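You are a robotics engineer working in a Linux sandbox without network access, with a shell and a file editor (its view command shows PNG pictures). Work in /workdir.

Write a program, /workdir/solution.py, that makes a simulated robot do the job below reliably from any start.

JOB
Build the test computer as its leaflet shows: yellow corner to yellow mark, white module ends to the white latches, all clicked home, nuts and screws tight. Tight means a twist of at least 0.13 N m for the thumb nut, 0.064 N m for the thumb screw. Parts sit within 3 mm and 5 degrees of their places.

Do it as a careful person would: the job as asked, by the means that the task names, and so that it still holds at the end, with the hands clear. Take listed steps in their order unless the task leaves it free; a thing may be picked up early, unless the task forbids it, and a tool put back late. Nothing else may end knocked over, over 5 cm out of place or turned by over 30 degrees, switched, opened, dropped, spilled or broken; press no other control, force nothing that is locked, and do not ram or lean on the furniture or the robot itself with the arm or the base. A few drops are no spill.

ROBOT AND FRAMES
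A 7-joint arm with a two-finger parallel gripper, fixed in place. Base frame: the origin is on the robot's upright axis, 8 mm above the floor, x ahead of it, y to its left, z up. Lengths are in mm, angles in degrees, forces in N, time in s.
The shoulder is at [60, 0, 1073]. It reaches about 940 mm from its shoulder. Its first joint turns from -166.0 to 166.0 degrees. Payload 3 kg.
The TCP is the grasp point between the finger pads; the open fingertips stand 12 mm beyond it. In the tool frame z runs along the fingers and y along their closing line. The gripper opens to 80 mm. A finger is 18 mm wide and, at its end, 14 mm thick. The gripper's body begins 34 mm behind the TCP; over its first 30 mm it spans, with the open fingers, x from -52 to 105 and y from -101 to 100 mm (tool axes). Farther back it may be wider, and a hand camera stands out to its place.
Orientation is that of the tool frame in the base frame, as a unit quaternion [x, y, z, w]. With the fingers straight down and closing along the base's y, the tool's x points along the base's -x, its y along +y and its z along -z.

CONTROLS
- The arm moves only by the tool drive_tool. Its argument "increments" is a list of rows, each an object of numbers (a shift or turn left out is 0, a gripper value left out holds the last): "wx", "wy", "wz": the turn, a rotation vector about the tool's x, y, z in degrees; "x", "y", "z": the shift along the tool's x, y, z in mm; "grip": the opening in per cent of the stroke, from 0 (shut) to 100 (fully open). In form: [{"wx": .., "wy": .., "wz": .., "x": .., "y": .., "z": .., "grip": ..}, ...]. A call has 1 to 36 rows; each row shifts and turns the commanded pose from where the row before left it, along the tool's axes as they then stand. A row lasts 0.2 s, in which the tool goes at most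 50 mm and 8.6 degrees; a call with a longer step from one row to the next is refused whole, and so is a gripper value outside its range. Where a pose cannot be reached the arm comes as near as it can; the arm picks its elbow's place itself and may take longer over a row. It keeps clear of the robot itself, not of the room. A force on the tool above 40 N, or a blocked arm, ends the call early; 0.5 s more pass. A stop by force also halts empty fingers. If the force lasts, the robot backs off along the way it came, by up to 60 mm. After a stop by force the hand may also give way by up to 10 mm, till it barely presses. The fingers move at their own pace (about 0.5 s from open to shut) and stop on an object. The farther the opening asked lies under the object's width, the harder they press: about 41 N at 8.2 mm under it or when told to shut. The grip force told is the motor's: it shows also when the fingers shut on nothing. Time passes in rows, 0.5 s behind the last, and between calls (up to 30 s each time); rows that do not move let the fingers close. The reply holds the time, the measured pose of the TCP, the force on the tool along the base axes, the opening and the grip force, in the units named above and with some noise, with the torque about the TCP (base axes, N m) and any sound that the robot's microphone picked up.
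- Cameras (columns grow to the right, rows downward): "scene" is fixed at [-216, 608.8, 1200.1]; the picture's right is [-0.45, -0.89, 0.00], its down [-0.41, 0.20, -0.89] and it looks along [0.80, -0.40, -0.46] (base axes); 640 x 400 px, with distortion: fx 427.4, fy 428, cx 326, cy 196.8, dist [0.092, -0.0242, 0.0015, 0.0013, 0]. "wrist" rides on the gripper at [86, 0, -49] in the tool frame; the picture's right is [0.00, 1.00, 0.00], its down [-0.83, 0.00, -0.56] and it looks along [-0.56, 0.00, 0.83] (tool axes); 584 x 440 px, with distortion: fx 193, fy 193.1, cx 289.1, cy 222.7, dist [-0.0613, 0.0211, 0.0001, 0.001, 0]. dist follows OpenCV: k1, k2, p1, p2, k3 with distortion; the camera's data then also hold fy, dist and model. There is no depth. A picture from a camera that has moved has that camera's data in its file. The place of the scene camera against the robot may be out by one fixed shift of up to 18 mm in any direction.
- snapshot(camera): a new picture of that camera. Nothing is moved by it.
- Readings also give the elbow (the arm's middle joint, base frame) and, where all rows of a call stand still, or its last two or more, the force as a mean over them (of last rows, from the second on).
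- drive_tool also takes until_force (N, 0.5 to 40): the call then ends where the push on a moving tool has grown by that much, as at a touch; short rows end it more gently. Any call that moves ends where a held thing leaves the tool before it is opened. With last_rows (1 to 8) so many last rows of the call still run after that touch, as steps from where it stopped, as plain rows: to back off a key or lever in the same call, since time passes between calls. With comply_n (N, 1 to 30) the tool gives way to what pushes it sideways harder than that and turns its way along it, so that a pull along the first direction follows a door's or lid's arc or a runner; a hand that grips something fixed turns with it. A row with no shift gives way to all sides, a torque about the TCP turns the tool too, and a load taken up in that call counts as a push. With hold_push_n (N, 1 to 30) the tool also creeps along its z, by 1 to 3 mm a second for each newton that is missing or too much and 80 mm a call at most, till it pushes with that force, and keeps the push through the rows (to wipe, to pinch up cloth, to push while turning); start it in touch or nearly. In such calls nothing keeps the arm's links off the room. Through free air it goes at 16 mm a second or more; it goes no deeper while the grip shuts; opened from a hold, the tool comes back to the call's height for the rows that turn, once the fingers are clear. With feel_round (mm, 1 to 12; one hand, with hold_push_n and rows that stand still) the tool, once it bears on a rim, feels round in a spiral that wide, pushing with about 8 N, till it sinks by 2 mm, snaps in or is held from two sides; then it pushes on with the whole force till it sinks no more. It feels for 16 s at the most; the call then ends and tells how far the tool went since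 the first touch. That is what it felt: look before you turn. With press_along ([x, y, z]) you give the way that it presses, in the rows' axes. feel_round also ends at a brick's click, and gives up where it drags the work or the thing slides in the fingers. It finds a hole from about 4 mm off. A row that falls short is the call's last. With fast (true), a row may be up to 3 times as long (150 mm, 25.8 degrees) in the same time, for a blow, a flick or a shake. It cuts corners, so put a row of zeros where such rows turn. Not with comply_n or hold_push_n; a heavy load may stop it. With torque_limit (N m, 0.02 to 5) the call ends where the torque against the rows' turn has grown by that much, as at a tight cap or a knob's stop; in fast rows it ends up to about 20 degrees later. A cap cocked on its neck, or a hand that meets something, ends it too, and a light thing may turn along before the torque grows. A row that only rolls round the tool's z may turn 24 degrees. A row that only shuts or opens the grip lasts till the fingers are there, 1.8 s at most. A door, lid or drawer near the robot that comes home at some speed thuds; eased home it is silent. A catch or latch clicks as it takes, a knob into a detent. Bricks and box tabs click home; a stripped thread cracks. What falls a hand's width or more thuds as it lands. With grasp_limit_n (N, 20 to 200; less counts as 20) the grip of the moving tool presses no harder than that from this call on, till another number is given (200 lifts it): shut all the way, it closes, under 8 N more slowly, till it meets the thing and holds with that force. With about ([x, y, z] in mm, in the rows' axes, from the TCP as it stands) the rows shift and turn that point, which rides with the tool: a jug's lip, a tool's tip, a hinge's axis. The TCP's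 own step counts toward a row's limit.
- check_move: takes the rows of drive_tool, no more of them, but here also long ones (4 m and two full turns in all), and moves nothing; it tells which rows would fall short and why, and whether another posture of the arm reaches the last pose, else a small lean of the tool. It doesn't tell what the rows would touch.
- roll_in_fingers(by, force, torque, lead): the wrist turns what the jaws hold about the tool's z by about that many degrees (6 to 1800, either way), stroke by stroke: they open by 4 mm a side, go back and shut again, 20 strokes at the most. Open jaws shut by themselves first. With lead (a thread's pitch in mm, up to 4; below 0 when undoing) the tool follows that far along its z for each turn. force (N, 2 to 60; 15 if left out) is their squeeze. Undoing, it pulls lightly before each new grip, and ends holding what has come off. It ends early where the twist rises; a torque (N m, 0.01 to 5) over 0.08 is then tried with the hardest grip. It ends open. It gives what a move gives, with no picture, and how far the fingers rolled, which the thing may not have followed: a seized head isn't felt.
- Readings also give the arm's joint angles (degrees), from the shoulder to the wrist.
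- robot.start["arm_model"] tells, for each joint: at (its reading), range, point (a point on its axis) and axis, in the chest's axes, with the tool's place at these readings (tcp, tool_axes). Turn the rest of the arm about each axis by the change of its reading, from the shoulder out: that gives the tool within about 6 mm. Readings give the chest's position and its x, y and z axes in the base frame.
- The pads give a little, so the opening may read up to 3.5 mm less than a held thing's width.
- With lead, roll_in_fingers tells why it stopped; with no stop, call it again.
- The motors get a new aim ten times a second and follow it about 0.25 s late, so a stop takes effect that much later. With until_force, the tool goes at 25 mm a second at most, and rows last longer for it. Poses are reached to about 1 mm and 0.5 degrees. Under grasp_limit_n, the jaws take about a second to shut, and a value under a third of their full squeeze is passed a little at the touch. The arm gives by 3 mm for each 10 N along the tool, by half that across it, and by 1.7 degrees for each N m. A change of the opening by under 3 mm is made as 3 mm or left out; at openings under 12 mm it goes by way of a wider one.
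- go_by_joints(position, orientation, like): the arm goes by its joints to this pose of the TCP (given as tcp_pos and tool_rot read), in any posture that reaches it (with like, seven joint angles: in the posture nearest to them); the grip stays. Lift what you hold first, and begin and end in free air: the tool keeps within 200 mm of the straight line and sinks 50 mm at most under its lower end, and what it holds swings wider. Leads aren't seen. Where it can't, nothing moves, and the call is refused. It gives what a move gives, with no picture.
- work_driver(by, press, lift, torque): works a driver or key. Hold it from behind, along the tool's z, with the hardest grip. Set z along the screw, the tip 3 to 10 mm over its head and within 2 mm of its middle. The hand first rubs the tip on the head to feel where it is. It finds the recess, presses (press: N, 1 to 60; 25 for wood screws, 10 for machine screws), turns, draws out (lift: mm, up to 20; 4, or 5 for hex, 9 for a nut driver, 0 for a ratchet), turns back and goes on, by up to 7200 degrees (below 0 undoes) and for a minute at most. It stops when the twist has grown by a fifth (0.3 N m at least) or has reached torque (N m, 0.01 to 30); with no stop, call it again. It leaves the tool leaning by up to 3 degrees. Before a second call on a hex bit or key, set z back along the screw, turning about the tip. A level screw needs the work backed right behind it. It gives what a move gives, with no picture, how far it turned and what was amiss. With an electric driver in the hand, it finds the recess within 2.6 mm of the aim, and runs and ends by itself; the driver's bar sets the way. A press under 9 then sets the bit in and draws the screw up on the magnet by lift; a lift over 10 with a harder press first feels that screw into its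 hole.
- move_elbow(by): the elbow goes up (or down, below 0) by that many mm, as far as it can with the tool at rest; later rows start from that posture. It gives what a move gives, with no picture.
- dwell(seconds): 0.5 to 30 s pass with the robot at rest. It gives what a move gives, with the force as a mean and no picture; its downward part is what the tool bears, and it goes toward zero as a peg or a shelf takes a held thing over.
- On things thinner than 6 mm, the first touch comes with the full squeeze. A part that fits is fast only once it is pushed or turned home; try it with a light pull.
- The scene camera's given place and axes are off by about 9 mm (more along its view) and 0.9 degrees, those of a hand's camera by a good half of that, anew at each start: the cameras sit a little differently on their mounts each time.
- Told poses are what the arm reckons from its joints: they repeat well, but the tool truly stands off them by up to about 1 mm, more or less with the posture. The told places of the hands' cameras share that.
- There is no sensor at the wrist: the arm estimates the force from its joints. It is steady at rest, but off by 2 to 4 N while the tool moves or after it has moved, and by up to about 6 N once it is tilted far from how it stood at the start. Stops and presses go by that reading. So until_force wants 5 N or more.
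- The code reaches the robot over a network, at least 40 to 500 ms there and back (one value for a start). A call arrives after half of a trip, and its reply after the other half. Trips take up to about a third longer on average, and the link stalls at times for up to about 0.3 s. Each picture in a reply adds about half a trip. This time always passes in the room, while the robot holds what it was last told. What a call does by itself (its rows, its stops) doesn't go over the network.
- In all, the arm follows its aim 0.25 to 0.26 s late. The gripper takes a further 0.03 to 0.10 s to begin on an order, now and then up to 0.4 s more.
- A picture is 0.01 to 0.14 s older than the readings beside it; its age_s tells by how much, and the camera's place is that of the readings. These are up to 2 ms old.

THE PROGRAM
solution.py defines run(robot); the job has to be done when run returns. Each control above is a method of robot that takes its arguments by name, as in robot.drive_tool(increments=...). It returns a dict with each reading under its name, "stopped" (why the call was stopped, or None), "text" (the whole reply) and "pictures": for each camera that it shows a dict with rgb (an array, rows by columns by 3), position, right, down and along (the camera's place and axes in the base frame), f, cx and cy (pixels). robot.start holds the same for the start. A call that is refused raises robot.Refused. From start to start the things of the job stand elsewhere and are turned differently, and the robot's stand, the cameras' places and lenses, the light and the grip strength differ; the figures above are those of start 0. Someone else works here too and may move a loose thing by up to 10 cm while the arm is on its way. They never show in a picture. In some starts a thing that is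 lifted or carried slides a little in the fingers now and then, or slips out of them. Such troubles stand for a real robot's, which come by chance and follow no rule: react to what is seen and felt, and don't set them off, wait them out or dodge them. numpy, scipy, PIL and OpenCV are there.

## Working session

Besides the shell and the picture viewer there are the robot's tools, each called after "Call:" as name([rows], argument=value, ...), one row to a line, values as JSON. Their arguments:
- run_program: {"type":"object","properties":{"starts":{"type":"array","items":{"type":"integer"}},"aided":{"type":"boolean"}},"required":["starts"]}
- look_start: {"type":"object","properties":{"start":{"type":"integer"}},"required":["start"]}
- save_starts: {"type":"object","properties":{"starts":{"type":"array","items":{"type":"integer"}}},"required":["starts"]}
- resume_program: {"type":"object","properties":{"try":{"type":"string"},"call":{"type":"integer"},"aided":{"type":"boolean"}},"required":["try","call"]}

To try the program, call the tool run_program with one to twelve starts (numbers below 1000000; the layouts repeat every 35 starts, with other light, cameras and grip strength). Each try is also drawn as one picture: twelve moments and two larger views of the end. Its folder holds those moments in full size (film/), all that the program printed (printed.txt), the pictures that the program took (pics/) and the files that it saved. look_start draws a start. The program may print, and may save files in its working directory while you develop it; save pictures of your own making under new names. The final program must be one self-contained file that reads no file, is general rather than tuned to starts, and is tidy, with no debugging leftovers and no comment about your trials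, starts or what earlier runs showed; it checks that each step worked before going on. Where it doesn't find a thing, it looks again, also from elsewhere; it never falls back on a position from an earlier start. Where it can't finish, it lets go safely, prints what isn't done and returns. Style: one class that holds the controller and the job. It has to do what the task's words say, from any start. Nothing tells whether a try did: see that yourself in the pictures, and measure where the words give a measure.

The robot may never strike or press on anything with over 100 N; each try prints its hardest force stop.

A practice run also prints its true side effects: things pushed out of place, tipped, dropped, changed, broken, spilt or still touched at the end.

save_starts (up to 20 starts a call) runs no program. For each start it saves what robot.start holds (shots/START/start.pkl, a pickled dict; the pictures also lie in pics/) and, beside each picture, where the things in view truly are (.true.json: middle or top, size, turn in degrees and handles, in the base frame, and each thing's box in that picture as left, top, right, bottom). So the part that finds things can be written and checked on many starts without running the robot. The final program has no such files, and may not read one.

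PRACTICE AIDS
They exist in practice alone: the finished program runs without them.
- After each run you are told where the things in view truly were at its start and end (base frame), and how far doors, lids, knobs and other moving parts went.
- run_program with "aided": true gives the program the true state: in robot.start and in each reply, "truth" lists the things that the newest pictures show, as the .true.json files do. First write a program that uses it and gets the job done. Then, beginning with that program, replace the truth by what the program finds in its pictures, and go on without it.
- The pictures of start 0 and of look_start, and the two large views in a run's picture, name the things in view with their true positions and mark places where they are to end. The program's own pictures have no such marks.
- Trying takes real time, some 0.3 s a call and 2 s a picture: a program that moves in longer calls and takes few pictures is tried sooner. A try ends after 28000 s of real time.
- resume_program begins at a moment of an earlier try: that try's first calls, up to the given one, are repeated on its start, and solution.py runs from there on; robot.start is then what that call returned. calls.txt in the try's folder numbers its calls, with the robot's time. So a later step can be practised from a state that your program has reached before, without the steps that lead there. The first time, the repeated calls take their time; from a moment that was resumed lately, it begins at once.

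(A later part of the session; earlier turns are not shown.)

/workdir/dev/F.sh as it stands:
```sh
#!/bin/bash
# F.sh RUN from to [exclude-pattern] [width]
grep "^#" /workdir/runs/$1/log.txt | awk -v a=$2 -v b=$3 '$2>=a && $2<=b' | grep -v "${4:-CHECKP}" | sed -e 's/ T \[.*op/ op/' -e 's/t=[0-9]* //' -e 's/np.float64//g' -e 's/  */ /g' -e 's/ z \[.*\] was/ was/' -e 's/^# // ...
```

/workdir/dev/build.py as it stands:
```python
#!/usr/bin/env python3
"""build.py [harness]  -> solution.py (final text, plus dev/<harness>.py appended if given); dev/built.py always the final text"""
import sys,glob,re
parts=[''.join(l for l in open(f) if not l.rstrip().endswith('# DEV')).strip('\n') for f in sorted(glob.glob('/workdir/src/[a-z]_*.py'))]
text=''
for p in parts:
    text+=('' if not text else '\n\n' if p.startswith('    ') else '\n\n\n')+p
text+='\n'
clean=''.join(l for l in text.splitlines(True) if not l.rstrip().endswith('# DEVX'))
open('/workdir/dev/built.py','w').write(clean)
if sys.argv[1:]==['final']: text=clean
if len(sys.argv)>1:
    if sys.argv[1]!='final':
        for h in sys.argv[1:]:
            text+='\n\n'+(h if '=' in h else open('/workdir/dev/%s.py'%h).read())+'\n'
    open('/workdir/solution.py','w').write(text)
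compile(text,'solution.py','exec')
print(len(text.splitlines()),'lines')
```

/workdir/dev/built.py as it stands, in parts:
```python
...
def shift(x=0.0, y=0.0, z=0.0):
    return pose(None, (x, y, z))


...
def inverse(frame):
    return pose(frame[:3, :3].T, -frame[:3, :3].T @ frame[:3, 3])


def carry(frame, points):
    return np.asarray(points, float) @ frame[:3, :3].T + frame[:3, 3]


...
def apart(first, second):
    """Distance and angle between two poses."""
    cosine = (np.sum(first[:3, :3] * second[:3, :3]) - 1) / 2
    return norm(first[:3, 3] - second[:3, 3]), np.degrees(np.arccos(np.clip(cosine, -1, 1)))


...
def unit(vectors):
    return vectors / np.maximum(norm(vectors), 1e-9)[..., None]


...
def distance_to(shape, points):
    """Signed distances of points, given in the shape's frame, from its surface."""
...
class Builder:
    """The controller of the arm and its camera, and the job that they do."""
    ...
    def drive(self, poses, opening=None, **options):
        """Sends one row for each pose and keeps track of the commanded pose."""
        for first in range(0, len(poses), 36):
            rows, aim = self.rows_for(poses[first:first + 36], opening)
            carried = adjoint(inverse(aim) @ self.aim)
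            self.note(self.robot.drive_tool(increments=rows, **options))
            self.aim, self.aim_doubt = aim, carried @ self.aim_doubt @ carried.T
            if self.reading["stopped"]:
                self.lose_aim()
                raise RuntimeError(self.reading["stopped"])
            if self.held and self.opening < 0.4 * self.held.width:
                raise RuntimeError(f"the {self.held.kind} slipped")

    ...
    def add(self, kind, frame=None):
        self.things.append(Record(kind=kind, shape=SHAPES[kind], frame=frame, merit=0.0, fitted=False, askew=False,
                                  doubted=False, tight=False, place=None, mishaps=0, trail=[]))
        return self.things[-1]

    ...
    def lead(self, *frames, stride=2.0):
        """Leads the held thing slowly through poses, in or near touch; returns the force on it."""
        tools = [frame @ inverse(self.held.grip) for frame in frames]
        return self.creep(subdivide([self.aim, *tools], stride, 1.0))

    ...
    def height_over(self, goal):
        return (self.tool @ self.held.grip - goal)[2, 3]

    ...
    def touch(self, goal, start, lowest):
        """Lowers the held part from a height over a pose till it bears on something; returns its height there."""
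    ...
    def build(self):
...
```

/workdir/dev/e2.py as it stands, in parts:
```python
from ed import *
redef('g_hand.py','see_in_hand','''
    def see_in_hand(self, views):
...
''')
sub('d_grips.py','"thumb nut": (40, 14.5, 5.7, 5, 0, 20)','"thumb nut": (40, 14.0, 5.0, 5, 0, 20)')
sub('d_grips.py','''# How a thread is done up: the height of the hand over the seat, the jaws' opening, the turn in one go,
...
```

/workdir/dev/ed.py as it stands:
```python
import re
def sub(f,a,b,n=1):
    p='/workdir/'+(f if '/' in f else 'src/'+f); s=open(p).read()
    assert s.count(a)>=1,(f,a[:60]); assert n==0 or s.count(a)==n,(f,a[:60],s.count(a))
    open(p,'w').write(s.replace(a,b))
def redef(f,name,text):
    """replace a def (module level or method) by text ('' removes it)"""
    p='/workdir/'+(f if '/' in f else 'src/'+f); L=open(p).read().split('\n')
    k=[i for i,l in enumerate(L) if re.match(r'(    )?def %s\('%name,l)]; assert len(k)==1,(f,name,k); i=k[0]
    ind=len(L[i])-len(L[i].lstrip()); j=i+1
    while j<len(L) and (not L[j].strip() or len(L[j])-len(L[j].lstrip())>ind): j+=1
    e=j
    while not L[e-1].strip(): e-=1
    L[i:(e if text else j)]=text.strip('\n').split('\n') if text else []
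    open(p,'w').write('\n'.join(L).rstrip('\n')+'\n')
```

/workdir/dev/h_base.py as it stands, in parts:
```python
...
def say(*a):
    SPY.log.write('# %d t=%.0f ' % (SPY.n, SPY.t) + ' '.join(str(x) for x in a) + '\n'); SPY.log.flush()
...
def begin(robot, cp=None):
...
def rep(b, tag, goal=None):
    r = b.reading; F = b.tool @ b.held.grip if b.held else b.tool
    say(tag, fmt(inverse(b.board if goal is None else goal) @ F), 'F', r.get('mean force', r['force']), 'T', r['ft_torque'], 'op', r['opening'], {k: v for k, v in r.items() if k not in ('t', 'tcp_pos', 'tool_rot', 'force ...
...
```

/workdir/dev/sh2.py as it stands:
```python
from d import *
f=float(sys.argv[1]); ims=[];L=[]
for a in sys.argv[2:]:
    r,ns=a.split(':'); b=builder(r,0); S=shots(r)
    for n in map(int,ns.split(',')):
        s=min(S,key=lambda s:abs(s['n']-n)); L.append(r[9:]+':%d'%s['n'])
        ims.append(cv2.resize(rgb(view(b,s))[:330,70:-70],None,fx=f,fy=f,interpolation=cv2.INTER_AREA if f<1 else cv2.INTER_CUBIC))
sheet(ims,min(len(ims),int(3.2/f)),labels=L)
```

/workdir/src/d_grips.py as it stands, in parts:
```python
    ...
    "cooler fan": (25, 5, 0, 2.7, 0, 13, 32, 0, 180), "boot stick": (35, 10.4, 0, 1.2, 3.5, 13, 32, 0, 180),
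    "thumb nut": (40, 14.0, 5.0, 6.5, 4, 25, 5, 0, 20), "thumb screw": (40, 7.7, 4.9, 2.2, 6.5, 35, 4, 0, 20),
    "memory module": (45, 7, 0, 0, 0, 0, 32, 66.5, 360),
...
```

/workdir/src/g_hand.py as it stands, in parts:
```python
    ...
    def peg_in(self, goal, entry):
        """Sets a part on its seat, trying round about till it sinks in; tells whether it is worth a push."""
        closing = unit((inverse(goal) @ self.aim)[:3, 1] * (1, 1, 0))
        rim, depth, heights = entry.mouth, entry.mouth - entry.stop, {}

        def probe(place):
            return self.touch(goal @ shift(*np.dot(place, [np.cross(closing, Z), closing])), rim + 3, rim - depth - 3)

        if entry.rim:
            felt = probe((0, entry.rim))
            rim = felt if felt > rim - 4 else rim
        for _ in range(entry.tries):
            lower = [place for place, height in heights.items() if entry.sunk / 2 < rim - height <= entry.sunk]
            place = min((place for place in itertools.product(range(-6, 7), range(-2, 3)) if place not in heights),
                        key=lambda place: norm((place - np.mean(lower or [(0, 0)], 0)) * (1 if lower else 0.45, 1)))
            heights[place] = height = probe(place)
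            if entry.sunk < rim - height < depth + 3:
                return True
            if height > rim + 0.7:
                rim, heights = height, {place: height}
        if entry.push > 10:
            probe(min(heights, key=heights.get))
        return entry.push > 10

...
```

```bash
cd /workdir; cat > dev/h_x9.py <<'E'
def peg_in(self, goal, entry):
    closing = unit((inverse(goal) @ self.aim)[:3, 1] * (1, 1, 0))
    rim, depth = entry.mouth, entry.mouth - entry.stop
    def at(place): return goal @ shift(*np.dot(place, [np.cross(closing, Z), closing]))
    rim = self.touch(at((0, 6.5)), rim + 3, rim - depth - 3)
    for place in ((-2, 0), (-1.3, 0), (-0.7, 0), (0, 0), (0.7, 0)):
        h = self.touch(at(place), rim + 3, rim - depth - 3)
        self.lead(shift(z=rim + 3) @ at(place))
        rep(self, 'PULL diff %.1f lag %.1f' % (rim - h, rim + 3 - self.height_over(goal)), goal)
        if rim - h > 2.2 or rim + 3 - self.height_over(goal) > 2:
            self.touch(at(place), rim + 3, rim - depth - 3)
            return True
    return False
Builder.peg_in = peg_in
def run(robot):
    b = begin(robot); b.todo = b.todo[5:7]; b.build(); say('END', b.todo)
E
python3 dev/build.py h_base h_x9; cd dev; cat cv.py | head -30
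```

```text
2476 lines
"""cv.py kind RUN:n ... : the three close views ending at call n, around the logged pose"""
from d import *
import re
def logged(r,n):
    for l in open(f'/workdir/runs/{r}/log.txt'):
        if l.startswith(f'# {n} ') and ' close ' in l:
            v=[float(x) for x in re.findall(r'-?\d+\.?\d*',l[l.index('['):])]; return pose(Rotation.from_euler('ZYX',v[3:],degrees=True).as_matrix(),v[:3])
def closeups(r,n):
    b=builder(r,n); S=[s for s in shots(r) if n-8<s['n']<=n]; return b,[view(b,s) for s in S],b.board@logged(r,n)
if __name__=='__main__':
    kind=sys.argv[1]; ims=[];L=[]
    for a in sys.argv[2:]:
        r,n=a.split(':'); b,vs,F=closeups(r,int(n)); c=carry(F,SHAPES[kind].middle)
        T=min((t for t in truths(vs) if t['name'].endswith(kind)),key=lambda t:norm(c-t['centre'])); print(a,np.round(carry(inverse(b.board),T['centre'])),T['yaw'],T['tilt'],T['foot_top_z'],np.round(c-T['centre']))
        for v in vs: ims.append(draw(v,SHAPES[kind],F,170,pad=12)); L.append(r[9:]+':%d'%v.n)
    sheet(ims,min(9,len(ims)),labels=L)
```

Call:
run_program(starts=[197,186], aided=true)

```text
start 197: the program ran to its end; ended at 1394 s after 549 calls; force stops 0; side effects: none; picture: runs/046_start197/film.png
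truly, at the start (base frame, mm): processor middle [570.0, 193.0, 765.0], turned -61.0 degrees; heat sink middle [809.0, 273.0, 770.0], turned 80.0 degrees; thumb nut middle [695.0, 190.0, 758.0], turned -93.0 degrees; thumb nut middle [433.0, 227.0, 758.0], turned -43.0 degrees; cooler fan middle [770.0, 165.0, 757.0], turned 159.0 degrees; long memory module middle [645.0, 376.0, 774.0], turned -37.0 degrees; long memory module middle [666.0, 361.0, 774.0], turned -37.0 degrees; long memory module middle [687.0, 345.0, 774.0], turned -37.0 degrees; long memory module middle [707.0, 329.0, 774.0], turned -37.0 degrees; graphics card middle [272.0, 655.0, 790.0], turned -17.0 degrees; network card middle [233.0, 679.0, 790.0], turned -17.0 degrees; sound card middle [188.0, 687.0, 790.0], turned -17.0 degrees; thumb screw middle [217.0, 535.0, 756.0], turned 152.0 degrees; thumb screw middle [285.0, 544.0, 756.0], turned 147.0 degrees; thumb screw middle [345.0, 641.0, 756.0], turned -127.0 degrees; boot stick middle [650.0, 139.0, 777.0], turned -59.0 degrees
truly, at the end (base frame, mm): processor middle [570.0, 193.0, 765.0], turned -61.0 degrees; heat sink middle [809.0, 273.0, 770.0], turned 80.0 degrees; thumb nut middle [695.0, 190.0, 758.0], turned -93.0 degrees; thumb nut middle [433.0, 227.0, 758.0], turned -43.0 degrees; cooler fan middle [770.0, 165.0, 757.0], turned 159.0 degrees; long memory module middle [645.0, 376.0, 774.0], turned -37.0 degrees; long memory module middle [666.0, 361.0, 774.0], turned -37.0 degrees; long memory module middle [687.0, 345.0, 774.0], turned -37.0 degrees; long memory module middle [707.0, 329.0, 774.0], turned -37.0 degrees; graphics card middle [420.0, 508.0, 809.0], turned -36.0 degrees; network card middle [395.0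, 539.0, 809.0], turned -35.0 degrees; sound card middle [360.0, 558.0, 809.0], turned -36.0 degrees; thumb screw middle [433.0, 591.0, 848.0], turned -28.0 degrees; thumb screw middle [400.0, 614.0, 848.0], turned 31.0 degrees; thumb screw middle [465.0, 568.0, 848.0], turned -66.0 degrees; boot stick middle [650.0, 139.0, 777.0], turned -59.0 degrees

start 186: the program ran to its end; ended at 1262 s after 495 calls; force stops 0; side effects: none; picture: runs/046_start186/film.png
truly, at the start (base frame, mm): processor middle [574.0, 71.0, 763.0], turned -58.0 degrees; heat sink middle [910.0, 244.0, 768.0], turned -104.0 degrees; thumb nut middle [721.0, 371.0, 756.0], turned -118.0 degrees; thumb nut middle [869.0, 23.0, 756.0], turned 127.0 degrees; cooler fan middle [699.0, 42.0, 755.0], turned -50.0 degrees; long memory module middle [695.0, 260.0, 772.0], turned -37.0 degrees; long memory module middle [716.0, 244.0, 772.0], turned -37.0 degrees; long memory module middle [736.0, 229.0, 772.0], turned -37.0 degrees; long memory module middle [757.0, 213.0, 772.0], turned -37.0 degrees; graphics card middle [373.0, 576.0, 788.0], turned -50.0 degrees; network card middle [353.0, 617.0, 788.0], turned -50.0 degrees; sound card middle [320.0, 648.0, 788.0], turned -50.0 degrees; thumb screw middle [296.0, 477.0, 754.0], turned 144.0 degrees; thumb screw middle [84.0, 465.0, 754.0], turned 23.0 degrees; thumb screw middle [199.0, 510.0, 754.0], turned 99.0 degrees; boot stick middle [642.0, 141.0, 775.0], turned -32.0 degrees
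truly, at the end (base frame, mm): processor middle [574.0, 71.0, 763.0], turned -58.0 degrees; heat sink middle [910.0, 244.0, 768.0], turned -104.0 degrees; thumb nut middle [721.0, 371.0, 756.0], turned -118.0 degrees; thumb nut middle [869.0, 23.0, 756.0], turned 127.0 degrees; cooler fan middle [699.0, 42.0, 755.0], turned -50.0 degrees; long memory module middle [695.0, 260.0, 772.0], turned -37.0 degrees; long memory module middle [716.0, 244.0, 772.0], turned -37.0 degrees; long memory module middle [736.0, 229.0, 772.0], turned -37.0 degrees; long memory module middle [757.0, 213.0, 772.0], turned -37.0 degrees; graphics card middle [461.0, 408.0, 807.0], turned -37.0 degrees; network card middle [437.0, 439.0, 807.0], turned -37.0 degrees; sound card middle [402.0, 459.0, 807.0], turned -37.0 degrees; thumb screw middle [476.0, 491.0, 846.0], turned 16.0 degrees; thumb screw middle [444.0, 515.0, 846.0], turned -3.0 degrees; thumb screw middle [508.0, 467.0, 846.0], turned -29.0 degrees; boot stick middle [642.0, 141.0, 775.0], turned -32.0 degrees
```

```bash
cd /workdir; for s in 197 186; do grep -h "PULL" runs/046_start$s/log.txt | sed -E 's/^# ([0-9]+) t=[0-9]+ PULL/\1/; s/ypr \[[^]]*\] //; s/ T \[.*//; s/  */ /g'; done; cd dev; python3 cv.py "thumb screw" 045_start196:1004 045_start196:1085 045_start196:1156
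```

```text
261 diff 2.2 lag 0.3 [-2. 0.5 10.2] F [-0.89, 2.26, 0.17]
347 diff 2.1 lag -0.3 [-1.8 0. 10.8] F [-0.24, 1.17, -0.05]
351 diff 2.1 lag 0.2 [-1.4 -0.7 10.3] F [1.3, 1.07, 0.23]
354 diff 1.6 lag 0.1 [-0.4 -0.6 10.4] F [-0.03, 1.48, -0.62]
357 diff 1.8 lag -0.3 [-0.4 -0.2 10.8] F [-0.37, 1.26, -0.78]
360 diff 1.8 lag -0.0 [ 0.8 -0.2 10.5] F [-0.15, 1.79, -0.87]
371 diff 0.3 lag -0.1 [-2.1 -0.3 10.8] F [-2.24, 1.48, -0.22]
374 diff 1.4 lag 0.4 [-1.4 -0.3 10.3] F [-1.62, 2.73, 0.46]
377 diff 1.2 lag 0.2 [-1.1 -0.2 10.5] F [-2.05, 1.85, -0.58]
380 diff 0.9 lag -0.2 [-0. -0.1 10.9] F [-1.08, 0.73, -0.38]
382 diff -1.7 lag 0.0 [ 0.7 -0.5 10.7] F [-1.11, 0.65, -0.14]
393 diff 2.6 lag -0.0 [-1.9 -0.1 10.8] F [-1.41, 1.46, 0.02]
512 diff 0.1 lag -0.3 [-2.1 0. 10.9] F [-1.44, 1.76, 0.46]
515 diff 0.1 lag 0.3 [-1.4 0.3 10.3] F [-1.39, 2.17, 1.39]
519 diff 2.5 lag 0.4 [-0.5 0.4 10.2] F [-0.84, 1.67, 2.03]
245 diff -0.1 lag -0.5 [-2.3 -0.1 11.5] F [-1.76, -0.54, 0.8]
248 diff 1.4 lag -0.1 [-1.2 -0.4 11.1] F [-2.09, 1.32, -1.01]
251 diff 1.5 lag -0.1 [-1.1 -0.4 11.1] F [-1.9, 1.72, -1.0]
255 diff 2.4 lag 0.2 [ 0.2 -0.1 10.8] F [-3.21, 2.25, -0.28]
339 diff -0.0 lag -0.0 [-2.4 -0.1 10.5] F [-2.99, 0.14, 1.39]
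342 diff 2.0 lag -0.2 [-1.2 -0.2 10.7] F [-3.12, 2.55, 1.4]
345 diff 2.0 lag -0.0 [-0.8 -0.1 10.5] F [-4.02, 0.53, -0.96]
348 diff 1.6 lag 0.4 [-0.3 -0.5 10.1] F [-2.78, -0.08, 1.63]
351 diff 1.7 lag 0.2 [ 0.7 -0.4 10.3] F [-1.94, 2.35, 0.95]
361 diff 0.1 lag -0.1 [-1.6 0.3 10.7] F [-3.81, -0.17, 0.73]
364 diff 0.2 lag -0.2 [-1.4 0.3 10.8] F [-3.59, 1.95, -1.07]
368 diff 2.3 lag -0.2 [-0.5 -0.3 10.8] F [-1.79, 0.26, 0.45]
455 diff 0.1 lag -0.2 [-2.2 -0.3 10.4] F [-2.2, 0.7, 0.87]
458 diff -0.0 lag -0.4 [-1.5 -0. 10.6] F [-3.71, 1.33, 1.51]
461 diff -0.0 lag -0.2 [-1. 0.3 10.4] F [-4.59, 1.04, 1.65]
465 diff 2.9 lag -0.1 [ 0.2 -0.3 10.3] F [-3.72, 0.51, 0.67]
045_start196:1004 [259. 153.  -9.] -42.0 0 [732.0, 757.0] [-0.  1. -1.]
045_start196:1085 [-124. -171.  -15.] 38.0 90 [732.0, 746.0] [101.   3.  10.]
045_start196:1156 [-228.  -30.   -9.] -89.0 180 [732.0, 757.0] [ 0.  0. -0.]
```

View /workdir/v/a.png

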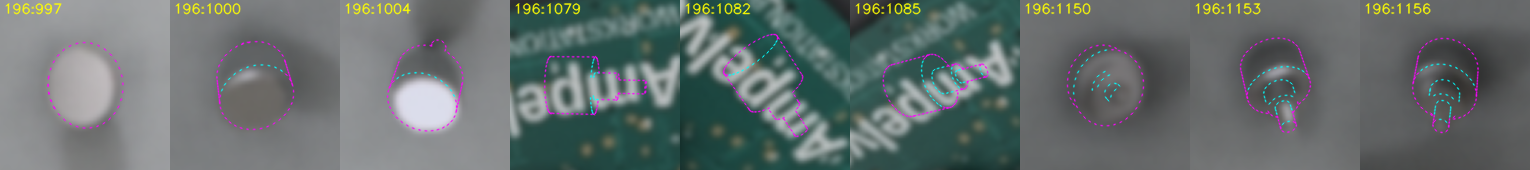

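```bash
cd /workdir; bash dev/F.sh 045_start196 1100 1146 'CHECKP' 170; sed -n '/^1109 /,/^1113 /p;/^1142 /,/^1146 /p' runs/045_start196/log.txt | grep -v "^#\|check_move\|snapshot" | sed -E "s/'joint angles': \[[^]]*\],? ?//; s/'increments': //; s/grip None//; s/'ft_torque': \[[^]]*\], //; s/'mean force': \[[^]]*\], //; s/drive_tool//; s/'//g; s/; the commanded pose is now the measured one//" | cut -c1-200
```

```text
1100 close thumb screw 1.09 [-122.4 -159.2 -15.1] ypr [-67.6 90. 29.6]
1100 PLAN thumb screw move 159 [-6.4 0. 19.2] ypr [180. -90. 0.] -> [-197.7 -29.4 -14.7] ypr [-70.2 90. 107. ]
1103 hover thumb screw 0.51 1.09 [ 0.2 -1.2 0.1] ERR [-0.6 -0.1 0.3] yaw 38.0 tilt 90 z [732.0, 746.0]
1105 closed 12.6 want 13.8 42.2 [0.7, 1.7, 0.1]
1108 in hand thumb screw 12.6 False [(0.37, '-0.2 -0.3 -0.0d'), (0.37, '-0.1 -0.5 0.0d')] ERR [ 0.3 -0.1 0.1] yaw -49.0 tilt 90 was ERR [-0.1 0.1 -0.2] y
1111 in hand thumb screw 12.6 False [(0.34, '-0.1 -0.4 -0.0d'), (0.39, '0.2 -0.8 0.0d')] ERR [ 0.4 -0.3 -0.1] yaw -120.0 tilt 90 was ERR [-0.1 -0.6 -0.4] y
1112 MISHAP stopped in row 4: the held thing left the tool; the commanded pose is now the measured one ['carry_out', 'put_down', 'glide', 'drive']
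1123 close thumb screw 1.12 [-229.6 -70.6 -14.8] ypr [ -69.5 90. -178.6]
1132 close thumb screw 1.28 [-228. -70.4 -15. ] ypr [-68.1 90. 178.6]
1132 level 1.31 [0.2 0.3]
1132 PLAN thumb screw move 242 [-6.4 0. 12.5] ypr [90. 0. 90.] -> [-198.3 -33.7 -14.7] ypr [-70.2 90. 127. ]
1136 hover thumb screw 0.83 1.28 [1.7 1.2 0.1] ERR [-1.1 -0.5 0.7] yaw -18.0 tilt 90 z [730.0, 749.0]
1138 closed 24.1 want 25.0 41.7 [1.7, 0.7, 0.2]
1141 in hand thumb screw 24.1 False [(0.4, '-0.4 -0.7 -0.1d'), (0.42, '0.0 -1.2 0.0d')] ERR [-0.4 -0.5 1. ] yaw -19.0 tilt 90 was ERR [-0.7 -0.1 0.3] y
1144 in hand thumb screw 24.1 False [(0.27, '0.3 0.6 0.1d'), (0.27, '0.4 0.6 0.1d')] ERR [-0.5 -0.7 0.4] yaw 30.0 tilt 90 was ERR [-0.2 -0.5 1. ] y
1145 MISHAP stopped in row 2: the held thing left the tool; the commanded pose is now the measured one ['carry_out', 'put_down', 'glide', 'drive']
1110 [2035]  {16 rows } -> {t: 2382.5, tcp_pos: [253.3, 499.0, 785.7], force: [2.0, 0.9, -1.7], opening: 12.6, grip_force: 42.4, stops so far: 1, the hardest at 40 N}
1112 [2037]  {6 rows , until_force: 12} -> {stopped: stopped in row 4: the held thing left the tool, t: 2384.8, tcp_pos: [252.4, 498.7, 765.0], force: [2.3, 2.1, -0.2], opening: 0.0, grip_force: 32.3,
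1113 [2038]  {5 rows } -> {t: 2386.7, tcp_pos: [251.9, 498.0, 803.0], force: [0.5, 0.5, 0.4], opening: 0.0, grip_force: 32.6, stops so far: 1, the hardest at 40 N}
1143 [2088]  {11 rows } -> {t: 2448.2, tcp_pos: [257.8, 495.0, 785.8], force: [1.0, 0.8, 0.1], opening: 24.1, grip_force: 41.7, stops so far: 1, the hardest at 40 N}
1145 [2090]  {5 rows , until_force: 12} -> {stopped: stopped in row 2: the held thing left the tool, t: 2450.4, tcp_pos: [258.7, 494.5, 768.9], force: [0.8, 1.2, -0.6], opening: 0.0, grip_force: 30.0,
1146 [2091]  {5 rows } -> {t: 2452.3, tcp_pos: [258.9, 494.8, 806.9], force: [0.8, 0.5, -1.0], opening: 0.0, grip_force: 30.0, stops so far: 1, the hardest at 40 N}
```

```bash
cd /workdir; sed -n '/def take_stock/,$p' src/f_sight.py
```

```text
    def take_stock(self, views):
        """Finds the parts, and what stands round them; what was found first helps with the rest."""
        edge = self.board @ FRONT_EDGE
        self.edge = fit_shape([view for view in views if (inverse(edge) @ view.eye)[1, 3] < 155], SHAPES["bench"], edge,
                              spread((0.01, 20, 0.01), (*LEVEL, 3)), anchor=edge, reaches=(10, 6, 3, 2))[0]
        self.things[1:] = []
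        self.add("pedestal", shift(*self.shoulder))
        self.add("flanks", self.board @ BACKDROP)
        self.add("other work", self.board @ shift(z=BENCH))
        self.add("leaflet", self.find_leaflet(views))
        self.add("label feeder", fit_shape(views, SHAPES["label feeder"], self.board @ FEEDER,
                                           spread((5, 5, 0.1), (*LEVEL, 1)), reaches=(6, 3, 2))[0])
        wanted = [self.add(kind) for kind in STOCK]
        for tries, thing in itertools.product((6, 12), wanted):
            if thing.merit < 0.8:
                found = self.seek(thing, views, tries=tries)
                if found.merit > 0.4:
                    thing.frame, thing.merit = found.frame, found.merit
        for thing in wanted:
            frame = thing.frame
            if thing.merit < (0.8 if thing.kind in GROUPS else 0.5) and thing.kind not in GRIPS and not self.examine(thing):
                if thing.kind in GROUPS:
                    raise LookupError(f"no sight of the {thing.kind}")
                thing.frame = frame
        self.unpack()

    def unpack(self):
        """Tells apart the things that were found together with their stands."""
        for group in [thing for thing in self.things if thing.kind in GROUPS]:
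            self.things = [thing for thing in self.things if thing is not group]
            for kind, offset in GROUPS[group.kind]:
                self.add(kind, None if group.frame is None else group.frame @ shift(*offset))

    def close_views(self, place, size):
        """Pictures of a place from above and from two sides."""
        inward = unit(np.r_[(self.shoulder - place)[:2], 0])
        sideward = np.cross(Z, inward)
        views = []
        for way in (Z + 0.1 * inward, Z + 0.6 * sideward + 0.3 * inward, Z - 0.6 * sideward + 0.3 * inward):
            views += self.look(place, way, 120 + 0.25 * size, ideal=15)
        return views

    def leads(self, thing):
        """Poses at which to look for a thing: where it was, round about there, then all over the bench."""
        last = thing.frame
        if last is not None:
            yield last
            place, thing.askew = carry(last, thing.shape.middle), thing.kind in GRIPS
            found = self.seek(thing, self.close_views(place, 300), place, tries=10)
            if found.merit > 0.3:
                yield found.frame
        for fresh in (False, True) if last is None else (True,):
            if fresh:
                self.views, thing.askew = self.survey((150, 20), (20, -60), (-100, 20)), thing.kind in GRIPS
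            found = sorted(itertools.islice(self.sightings(thing, self.views), 24), key=lambda each: -each.merit)
            yield from (each.frame for each in found[:5] if each.merit > 0.15)

    def likelier(self, thing, found, views):
        """The pose found for a thing, or its resting pose on the bench if that fits about as well."""
        if thing.kind in GRIPS and (thing.askew or thing.kind in CARD_SLOTS):
            level = judge(views, thing.kind, settled(thing.kind, found.frame, self.bench),
                          spread((3, 3, 0.3), (*LEVEL, 6)), self.screens(thing))
            say("level", round(level.merit, 2), np.round(apart(level.frame, found.frame), 1))  # DEVX
            if level.merit > (0.9 if thing.askew else 0.8) * found.merit:
                thing.askew = False
                return level.frame
        return found.frame

    def refit_neighbours(self, thing, views):
        """What a fallen thing lies against may have given way."""
        for other in self.things:
            if (other.kind in GRIPS and not other.fitted and other is not thing and other.frame is not None
                    and gap(thing.shape, thing.frame, other.shape, other.frame, 25.0) < 25):
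                found = judge(views, other.kind, other.frame, spread(3, 6), self.screens(other), (8, 5, 3, 2, 1.5))
                other.frame = found.frame if found.merit > 0.75 else other.frame

    def examine(self, thing):
        """Takes close pictures of a thing and fits its pose; returns the pictures, or none if it is not found."""
        for frame in self.leads(thing):
            for _ in range(3):
                thing.frame, place = frame, carry(frame, thing.shape.middle)
                views = self.close_views(place, thing.shape.size.max())
                found = self.seek(thing, views, place, within=120)
                say("close", thing.kind, round(found.merit, 2), found.frame is not None and fmt(inverse(self.board) @ found.frame))  # DEVX
                if found.merit < 0.6:
                    break
                frame = found.frame
                if norm(carry(frame, thing.shape.middle) - place) < 25:
                    fallen = len(thing.trail) > 1
                    thing.frame, thing.merit, thing.trail = self.likelier(thing, found, views), found.merit, []
                    if fallen:
                        self.refit_neighbours(thing, views)
                    return views
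            thing.frame = None
        return []
```

```bash
cd /workdir/dev; python3 sh2.py 1 045_start196:1111,1144; sed -n '/def sightings/,/def calibrate_scene/p' ../src/f_sight.py | head -90; sed -n '/^def judge/,/^def /p' ../src/d_finding.py
```

```text
    def sightings(self, thing, views, near=None, within=170):
        """Poses that the views suggest for a thing, anywhere on the bench or near a place; the likeliest first."""
        kind, screens = thing.kind, self.screens(thing)

        def rated(found, askew, wedged=False):
            found.merit *= self.credit(thing, found.frame, wedged) * (0.85 if askew else 1)
            return found

        for frame in self.hunches(thing):
            if near is not None and norm(carry(frame, thing.shape.middle) - near) > within:
                continue
            guesses = [(each, thing.askew) for each in [frame] + twins(kind, frame, thing.askew)]
            guesses += [(settled(kind, frame, self.bench), False)] if thing.askew else []
            yield max((rated(judge(views, kind, each, leeway(kind, askew) / 2, screens, (8, 5, 3, 2, 1.5)), askew, askew)
                       for each, askew in guesses), key=lambda each: each.merit)
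        xs, ys = np.arange(-550, 520, 3.0), np.arange(-205, 320, 3.0)
        if near is not None:
            x, y, _ = np.clip(carry(inverse(self.board), near), (-550, -205, 0), (520, 320, 0))
            xs, ys = xs[np.abs(xs - x) < within], ys[np.abs(ys - y) < within]
        grid = carry(self.board, np.stack(np.meshgrid(xs, ys, BENCH), axis=-1)[:, :, 0])
        height = 1.3 * carry(TRAITS[kind].rests[0], thing.shape.middle)[2]
        searches = [(rated(find_resting(views, kind, place, self.bench, screens), False)
                     for place in spots(views, kind, grid, [height], screens))]
        if thing.askew:
            masked = [self.masked(view, thing) for view in views]
            searches.append(rated(find_tumbled(views, masked, kind, place, screens), True)
                            for place in spots(masked, kind, grid, (6, 17, 28, 39, 52, 66), screens))
        for each in itertools.zip_longest(*searches):
            yield from filter(None, each)

    def seek(self, thing, views, near=None, tries=4, within=170):
        """The best of the first few sightings; more are weighed for a thing that may have tumbled."""
        best, more = Record(frame=None, merit=0.0), 4 * bool(thing.trail)
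        sightings = itertools.islice(self.sightings(thing, views, near, within), tries + more if views else 0)
        for count, found in enumerate(sightings):
            best = max(best, found, key=lambda each: each.merit)
            if count >= more and best.merit > max(1.0 - 0.1 * (count - more), 0.75):
                break
        return best

    def hunches(self, thing):
        """Poses worth a try: where a thing has lately been or was bound for, and cards and their rack together."""
        frames = [frame for frame in [thing.frame] + thing.trail if frame is not None]
        for other in self.things:
            if other.frame is not None and other.kind == "card rack" and thing.kind in RACK_SLOTS:
                frames += [other.frame @ turn(Z, yaw) @ shift(*RACK_SLOTS[thing.kind]) for yaw in (0, 180)]
            if other.frame is not None and other.kind in RACK_SLOTS and thing.kind == "card rack" and other.frame[2, 2] > 0.9:
                level = shift(*other.frame[:2, 3], self.bench) @ turn(Z, heading(other.frame[:, 1]) - 90)
                frames.append(level @ shift(x=-RACK_SLOTS[other.kind][0]))
        return frames

    def find_leaflet(self, views):
        """The pose of the leaflet that leans behind the board."""
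        shape, screens = SHAPES["leaflet"], self.screens()[:1]
        points = carry(self.board @ BACKDROP, outline(shape))
        views = sorted(views, key=lambda view: -in_sight(view, points, screens, 3.0).sum())[:5] + [self.scene] * bool(self.scene)

        def best(guesses, doubt):
            return max((fit_shape(views, shape, guess, doubt, reaches=(14, 8, 4, 2), screens=screens)
                        for guess in guesses), key=lambda fit: fit[1])[0]

        frame = best((self.board @ shift(x, y + 250) @ turn(Z, yaw) @ shift(y=-250) @ BACKDROP
                      for x in (-100, -30, 40, 110) for y in (-45, -15, 15) for yaw in (-5, 5)), spread((40, 40, 0.5), (*LEVEL, 6)))
        return best((frame @ shift(x - (inverse(self.board) @ frame)[0, 3]) for x in range(-165, 166, 15)),
                    spread((15, 10, 0.5), (*LEVEL, 2)))

    def take_stock(self, views):
        """Finds the parts, and what stands round them; what was found first helps with the rest."""
        edge = self.board @ FRONT_EDGE
        self.edge = fit_shape([view for view in views if (inverse(edge) @ view.eye)[1, 3] < 155], SHAPES["bench"], edge,
                              spread((0.01, 20, 0.01), (*LEVEL, 3)), anchor=edge, reaches=(10, 6, 3, 2))[0]
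        self.things[1:] = []
        self.add("pedestal", shift(*self.shoulder))
        self.add("flanks", self.board @ BACKDROP)
        self.add("other work", self.board @ shift(z=BENCH))
        self.add("leaflet", self.find_leaflet(views))
        self.add("label feeder", fit_shape(views, SHAPES["label feeder"], self.board @ FEEDER,
                                           spread((5, 5, 0.1), (*LEVEL, 1)), reaches=(6, 3, 2))[0])
        wanted = [self.add(kind) for kind in STOCK]
        for tries, thing in itertools.product((6, 12), wanted):
            if thing.merit < 0.8:
                found = self.seek(thing, views, tries=tries)
                if found.merit > 0.4:
                    thing.frame, thing.merit = found.frame, found.merit
        for thing in wanted:
            frame = thing.frame
            if thing.merit < (0.8 if thing.kind in GROUPS else 0.5) and thing.kind not in GRIPS and not self.examine(thing):
                if thing.kind in GROUPS:
                    raise LookupError(f"no sight of the {thing.kind}")
                thing.frame = frame
def judge(views, kind, frame, doubt, screens, reaches=(5, 3, 2, 1.5)):
    """Fits a thing from a guessed pose; a merit of about 1 tells that its edges and paints then agree."""
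    shape, trait = SHAPES[kind], TRAITS[kind]
    views = telling_views(views, shape, frame, screens)[:7]
    if not views:
        return Record(frame=frame, merit=0.0)
    frame, score = fit_shape(views[:4], shape, frame, doubt, reaches=reaches, screens=screens)
    share = agreement(views, shape, frame[None], screens)[1][0]
    spill = surroundings(views[:3], shape, frame, trait.paint, screens)
    seen, whole = (sum(exposed(view, shape, frame[None], each)[1].sum() for view in views[:3]) for each in (screens, ()))
    score *= min(1.0, 3 * seen / (whole + 1e-9))
    return Record(frame=frame, merit=score * ((0.5 + share / 2) * (1 - spill)) ** 2 / trait.usual)


def leeway(kind, askew=False):
```

View /workdir/v/a.png

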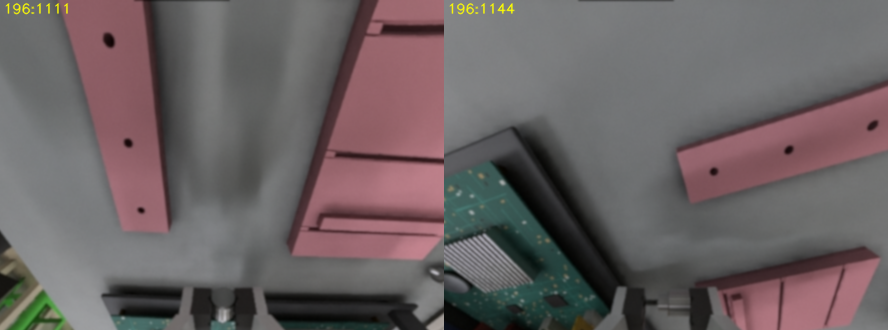

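```bash
cd /workdir; sed -n '/def credit/,/def sightings/p' src/f_sight.py; sed -n '/def masked/,/^$/p' src/f_sight.py | head -5; sed -n '/^def find_tumbled/,/^def /p' src/d_finding.py; sed -n '/^def surroundings/,/^def /p' src/*.py; grep -n '"thumb screw"\|"thumb nut"' src/c_models.py src/d_finding.py; sed -n '/^def board_shape/,/^def /p' src/c_models.py
```

```text
    def credit(self, thing, frame, wedged):
        """How far to trust a pose: the thing needs room there, and must not be just another of its kind."""
        kind, shape, middle = thing.kind, thing.shape, carry(frame, [thing.shape.middle])
        mates = [other for other in self.things if other is thing or {kind, other.kind} in NESTED]
        room = 0.0 if wedged else self.room(shape, frame, 1.0, mates)
        room = min(room, 2 + carry(frame, outline(shape))[:, 2].min() - self.bench + 5 * (kind in CARD_SLOTS))
        if any(distance_to(shape, carry(inverse(other.frame), middle))[0] < 1.5
               for other in self.things if other.kind == kind and other is not thing and other.frame is not None):
            return 0.0
        misses = sum(norm(middle[0] - place) < 15 for place in self.misses)
        return 0.7 ** misses * (ramp(room, -5, 6) if thing.askew else room > -min(3.0, 0.3 * shape.size.min()))

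    def sightings(self, thing, views, near=None, within=170):
    def masked(self, view, thing):
        """A view without the pixels at which other things look like this one."""
        paint, cover = TRAITS[thing.kind].paint, view.cover.copy()
        for other in self.screens(thing):
            solids = [solid for solid in other.shape.solids if PAINTS[solid.paint] in [paint] + LOOKALIKES.get(paint, [])]
def find_tumbled(views, masked, kind, place, screens):
    """The best pose for a thing that lies anyhow about a place; the masked views leave out what looks like it."""
    shape, chance, count = SHAPES[kind], np.random.default_rng(0), 8000
    guesses = np.tile(np.eye(4), (count, 1, 1))
    guesses[:, :3, :3] = Rotation.from_quat(chance.normal(size=(count, 4))).as_matrix()
    within = shape.middle + chance.uniform(-0.3, 0.3, (count, 3)) * shape.size
    guesses[:, :3, 3] = place + chance.normal(size=(count, 3)) * (2, 2, 5) - np.einsum("kij,kj->ki", guesses[:, :3, :3], within)
    found = search_shape(best_views(masked, kind, place, screens), shape, guesses, 1.3 * leeway(kind, True), 12, 14)
    return best_fit(views, kind, found, screens, True)
def surroundings(views, shape, frame, paint, screens):
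    """The share of a band round a shape's outline that shows a paint; on other things it counts half."""
    values = []
    for view in views:
        middle = carry(frame, shape.middle)
        facing = pose(axes_from(middle - view.eye[:3, 3], view.eye[:3, 0]), middle)
        points = carry(frame, outline(shape))
        ways = carry(facing, [(np.cos(angle), np.sin(angle), 0) for angle in np.arange(24) * np.pi / 12]) - middle
        corners = points[np.argmax(points @ ways.T, axis=0)] + 9 * ways
        band = np.vstack([corners + share * (np.roll(corners, 1, axis=0) - corners) for share in (0, 0.25, 0.5, 0.75)])
        band = band[free_range(view, project(view, band)) > 500]
        bare = in_sight(view, band, screens, 3.0, -90.0)
        values.append(showing(colours(view, project(view, band)), paint) * np.where(bare, 1, 0.5))
    return np.sum(np.concatenate(values)) / (sum(map(len, values)) + 10)


def telling_views(views, shape, frame, screens):
src/c_models.py:72:    "thumb nut": make_shape([rod(0, 0, 11.8, (0, 16.2), "metal"), rod(0, 0, 17.7, (16.2, 30), "yellow")], 1.5),
src/c_models.py:81:    "thumb screw": make_shape([rod(0, 0, 3.2, (0, 7.3), "nickel"), rod(0, 0, 6.4, (7.3, 13.2), "nickel"),
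src/d_finding.py:34:    traits("heat sink", "fins", 22, 0.13), traits("thumb nut", "yellow", 6, 0.18, FLAT[0], UPRIGHT, ON_HEAD),
src/d_finding.py:35:    traits("thumb screw", "nickel", 6, 0.17, FLAT[0], ON_HEAD), traits("processor", "any", 16, 0.1),
src/d_finding.py:39:         "sound card", "network card", "processor on its stand", "heat sink"] + 2 * ["thumb nut"] + 3 * ["thumb screw"]
src/d_finding.py:41:    {"module tray", "memory module"}, {"stick stand", "boot stick"}, {"screw stand", "thumb screw"}]
def board_shape():
    solids = [block(329.8, (-131.8, 149.7), (BENCH, -10.7), "black"), block(305, 244, (-1.6, 0), "teal"),
              block(about(SOCKET[0], 44.1), about(SOCKET[1], 44.1), (0, 0.4), "white"),
              block(about(SOCKET[0], 30), about(SOCKET[1], 30), (2.8, 3.2), "yellow"),
              block(about(PORT[0], 16.2), about(PORT[1], 8.6), (0, 14.1), "metal"),
              block((88, 140), (-116.1, -105.8), (0, 11.4), "white"), rod(-62, -62, 20, (0, 3.2), "metal"),
              block((-128.7, -87.8), (-92, -52), (0, 8.6), "metal"), block((5, 102), (79, 86), (0, 8), "any", False),
              block((-160, -36), (126.1, 143.9), (58.5, RAIL_TOP), "black")]
    solids += corners(SOCKET, (19.3, 19.3), 7, (0.4, 5.5))
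    solids += [block(about(x, 8), (126.1, 143.9), (-10.7, 58.5), "black") for x in (-156, -40)]
    solids += [rod(x, y, 4.2, (RAIL_TOP, RAIL_TOP + 0.05), "any") for x, y in SCREW_HOLES]
    solids += [block(x, (98, 122), (0, top), "metal") for x, top in (
        ((0, 16), 27.3), ((22, 40), 29.3), ((48, 78), 12.4), ((86, 102), 27.3), ((110, 140), 15.4))]
    for name, (x, y, _) in CARD_SLOTS.items():
        solids.append(block(about(x, 8.8), about(y, 94.8), (0, 9.9), "red" if name == "graphics card" else "white"))
    for x, y, _ in MODULE_SLOTS:
        solids += [block(about(x, 8.4), about(y, 143.6), (0, 9.7), "black"),
                   block(about(x, 7), (-81.9, -76.8), (0, 12.8), "white")]
    for x, y in STUDS:
        solids += [rod(x, y, 9, (0, 11.1), "metal"), rod(x, y, 4.8, (11.1, STUD_TOP), "metal")]
    return make_shape(solids, 4)


def card_shape(paint, end, top, *extras):
```

```bash
cd /workdir/dev; cat > e4.py <<'E'
from ed import *
sub('d_grips.py','"thumb screw": (40, 7.7, 4.9, 2.2, 6.5, 35, 4, 0, 20)','"thumb screw": (40, 7.7, 4.9, 1.85, 6.5, 35, 4, 0, 20)')
sub('g_hand.py','''            place = min((place for place in itertools.product(range(-6, 7), range(-2, 3)) if place not in heights),
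''','''            if len(lower) > 5:
                break
            place = min((place for place in itertools.product(range(-6, 7), range(-2, 3)) if place not in heights),
''')
sub('g_hand.py','''                rim, heights = height, {place: height}
''','''                rim, heights = height, {place: height}
            elif entry.rim and height > rim - 0.3:
                rim = (rim + height) / 2
''')
sub('f_sight.py','''        if any(distance_to(shape, carry(inverse(other.frame), middle))[0] < 1.5
''','''        x, y, z = carry(inverse(self.board), middle[0])
        if abs(x) < 150 and abs(y) < 120 and z < min(3.0, shape.size.min() / 2 - 3.5):
            return 0.0
        if any(distance_to(shape, carry(inverse(other.frame), middle))[0] < 1.5
''')
sub('f_sight.py','''                if found.merit < 0.6:
                    break
''','''                if found.merit < 0.4 or (found.merit < 0.6 and all(apart(found.frame, each)[0] > 6 for each in thing.trail)):
                    break
''')
sub('f_sight.py','"""How far to trust a pose: the thing needs room there, and must not be just another of its kind."""','"""How far to trust a pose: it needs room, and must be neither print on the board nor another of its kind."""')
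E
python3 e4.py; python3 build.py; cd ..; grep -n "touch" runs/041_start154/log.txt | grep "^[0-9]*:# " | awk '$2>900' | sed -E 's/.*# ([0-9]+) t=[0-9]+ touch \[([^]]*)\].*/\1:\2/; s/  */ /g' | tr '\n' ';' | cut -c1-1400; grep "in hand thumb screw" runs/041_start154/log.txt | cut -c1-150 | sed -n 1,40p | awk '{print $2, $0}' | grep "tilt 0\|tilt 1" | cut -c1-150
```

```text
2400 lines
943:-1.3 0.6 0.5;1218:-5.1 -2.4 2.2;1250:0.5 0.1 0.3;1279:-0.3 6.2 7.3;1282: 0.2 -0.3 4.9;1333: 0.7 -0. 0.3;1362:-0.2 5.6 6.8;1365:0.4 0.1 4.4;1414:0.3 0.1 0.3;1442:-0.7 6.3 8.3;1444:-0.4 -0.2 8.4;1446:-0.9 -0.2 8.3;1448: 0.4 -0.1 8.2;1450:-2.1 -0.5 8.2;1452: 1.4 -0.4 7.8;1454:-0.2 -0.9 8. ;1456:-0.4 0.9 8. ;1458:-1.4 -1. 7.8;1460:-0.9 0.9 8. ;1462: 0.4 -0.9 7.7;1464:0.8 0.8 7.9;1466:-1.6 -0.9 7.7;1468:-2. 1.2 7.6;1471: 1.2 -0.1 4.7;1521:-0.4 -3.6 10.8;1523:0.1 0.3 9.1;
1274 # 1274 t=2892 in hand thumb screw 12.6 False [(0.38, '0.1 0.3 0.0d'), (0.38, '0.3 0.4 -0.1d')] ERR [ 0.7  0.2 -0.9] yaw 148.0 tilt 1 z [873.0, 89
1277 # 1277 t=2896 in hand thumb screw 12.6 False [(0.35, '-0.0 -0.0 0.0d'), (0.35, '0.2 0.1 -0.1d')] ERR [-0.2  0.3 -0.2] yaw 148.0 tilt 0 z [848.0, 
1357 # 1357 t=3202 in hand thumb screw 12.6 False [(0.44, '-0.1 -0.1 -0.0d'), (0.44, '-0.2 -0.1 0.1d')] ERR [ 0.7 -0.2 -0.6] yaw -8.0 tilt 0 z [874.0,
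1360 # 1360 t=3206 in hand thumb screw 12.6 False [(0.41, '-0.0 -0.0 -0.0d'), (0.42, '-0.1 -0.0 0.1d')] ERR [ 0.8 -0.6 -1.2] yaw -8.0 tilt 0 z [849.0,
1438 # 1438 t=3508 in hand thumb screw 12.6 False [(0.43, '0.2 0.4 0.1d'), (0.43, '0.3 0.4 0.1d')] ERR [-0.7 -0.2 -1.3] yaw -47.0 tilt 0 z [873.0, 898
1441 # 1441 t=3512 in hand thumb screw 12.6 False [(0.39, '0.0 -0.0 -0.0d'), (0.4, '0.0 -0.0 -0.0d')] ERR [-0.9 -0.  -0.8] yaw -47.0 tilt 0 z [848.0, 
```

```bash
cd /workdir; cat > dev/h_fail.py <<'E'
FAILED = set()
_weigh = Builder.weigh
def weigh(self):
    _weigh(self)
    if self.held and self.held.kind not in FAILED:
        FAILED.add(self.held.kind)
        raise RuntimeError("FORCED")
Builder.weigh = weigh
def run(robot):
    b = begin(robot); b.build(); say('END', b.todo)
E
python3 dev/build.py h_base h_fail
```

```text
2477 lines
```

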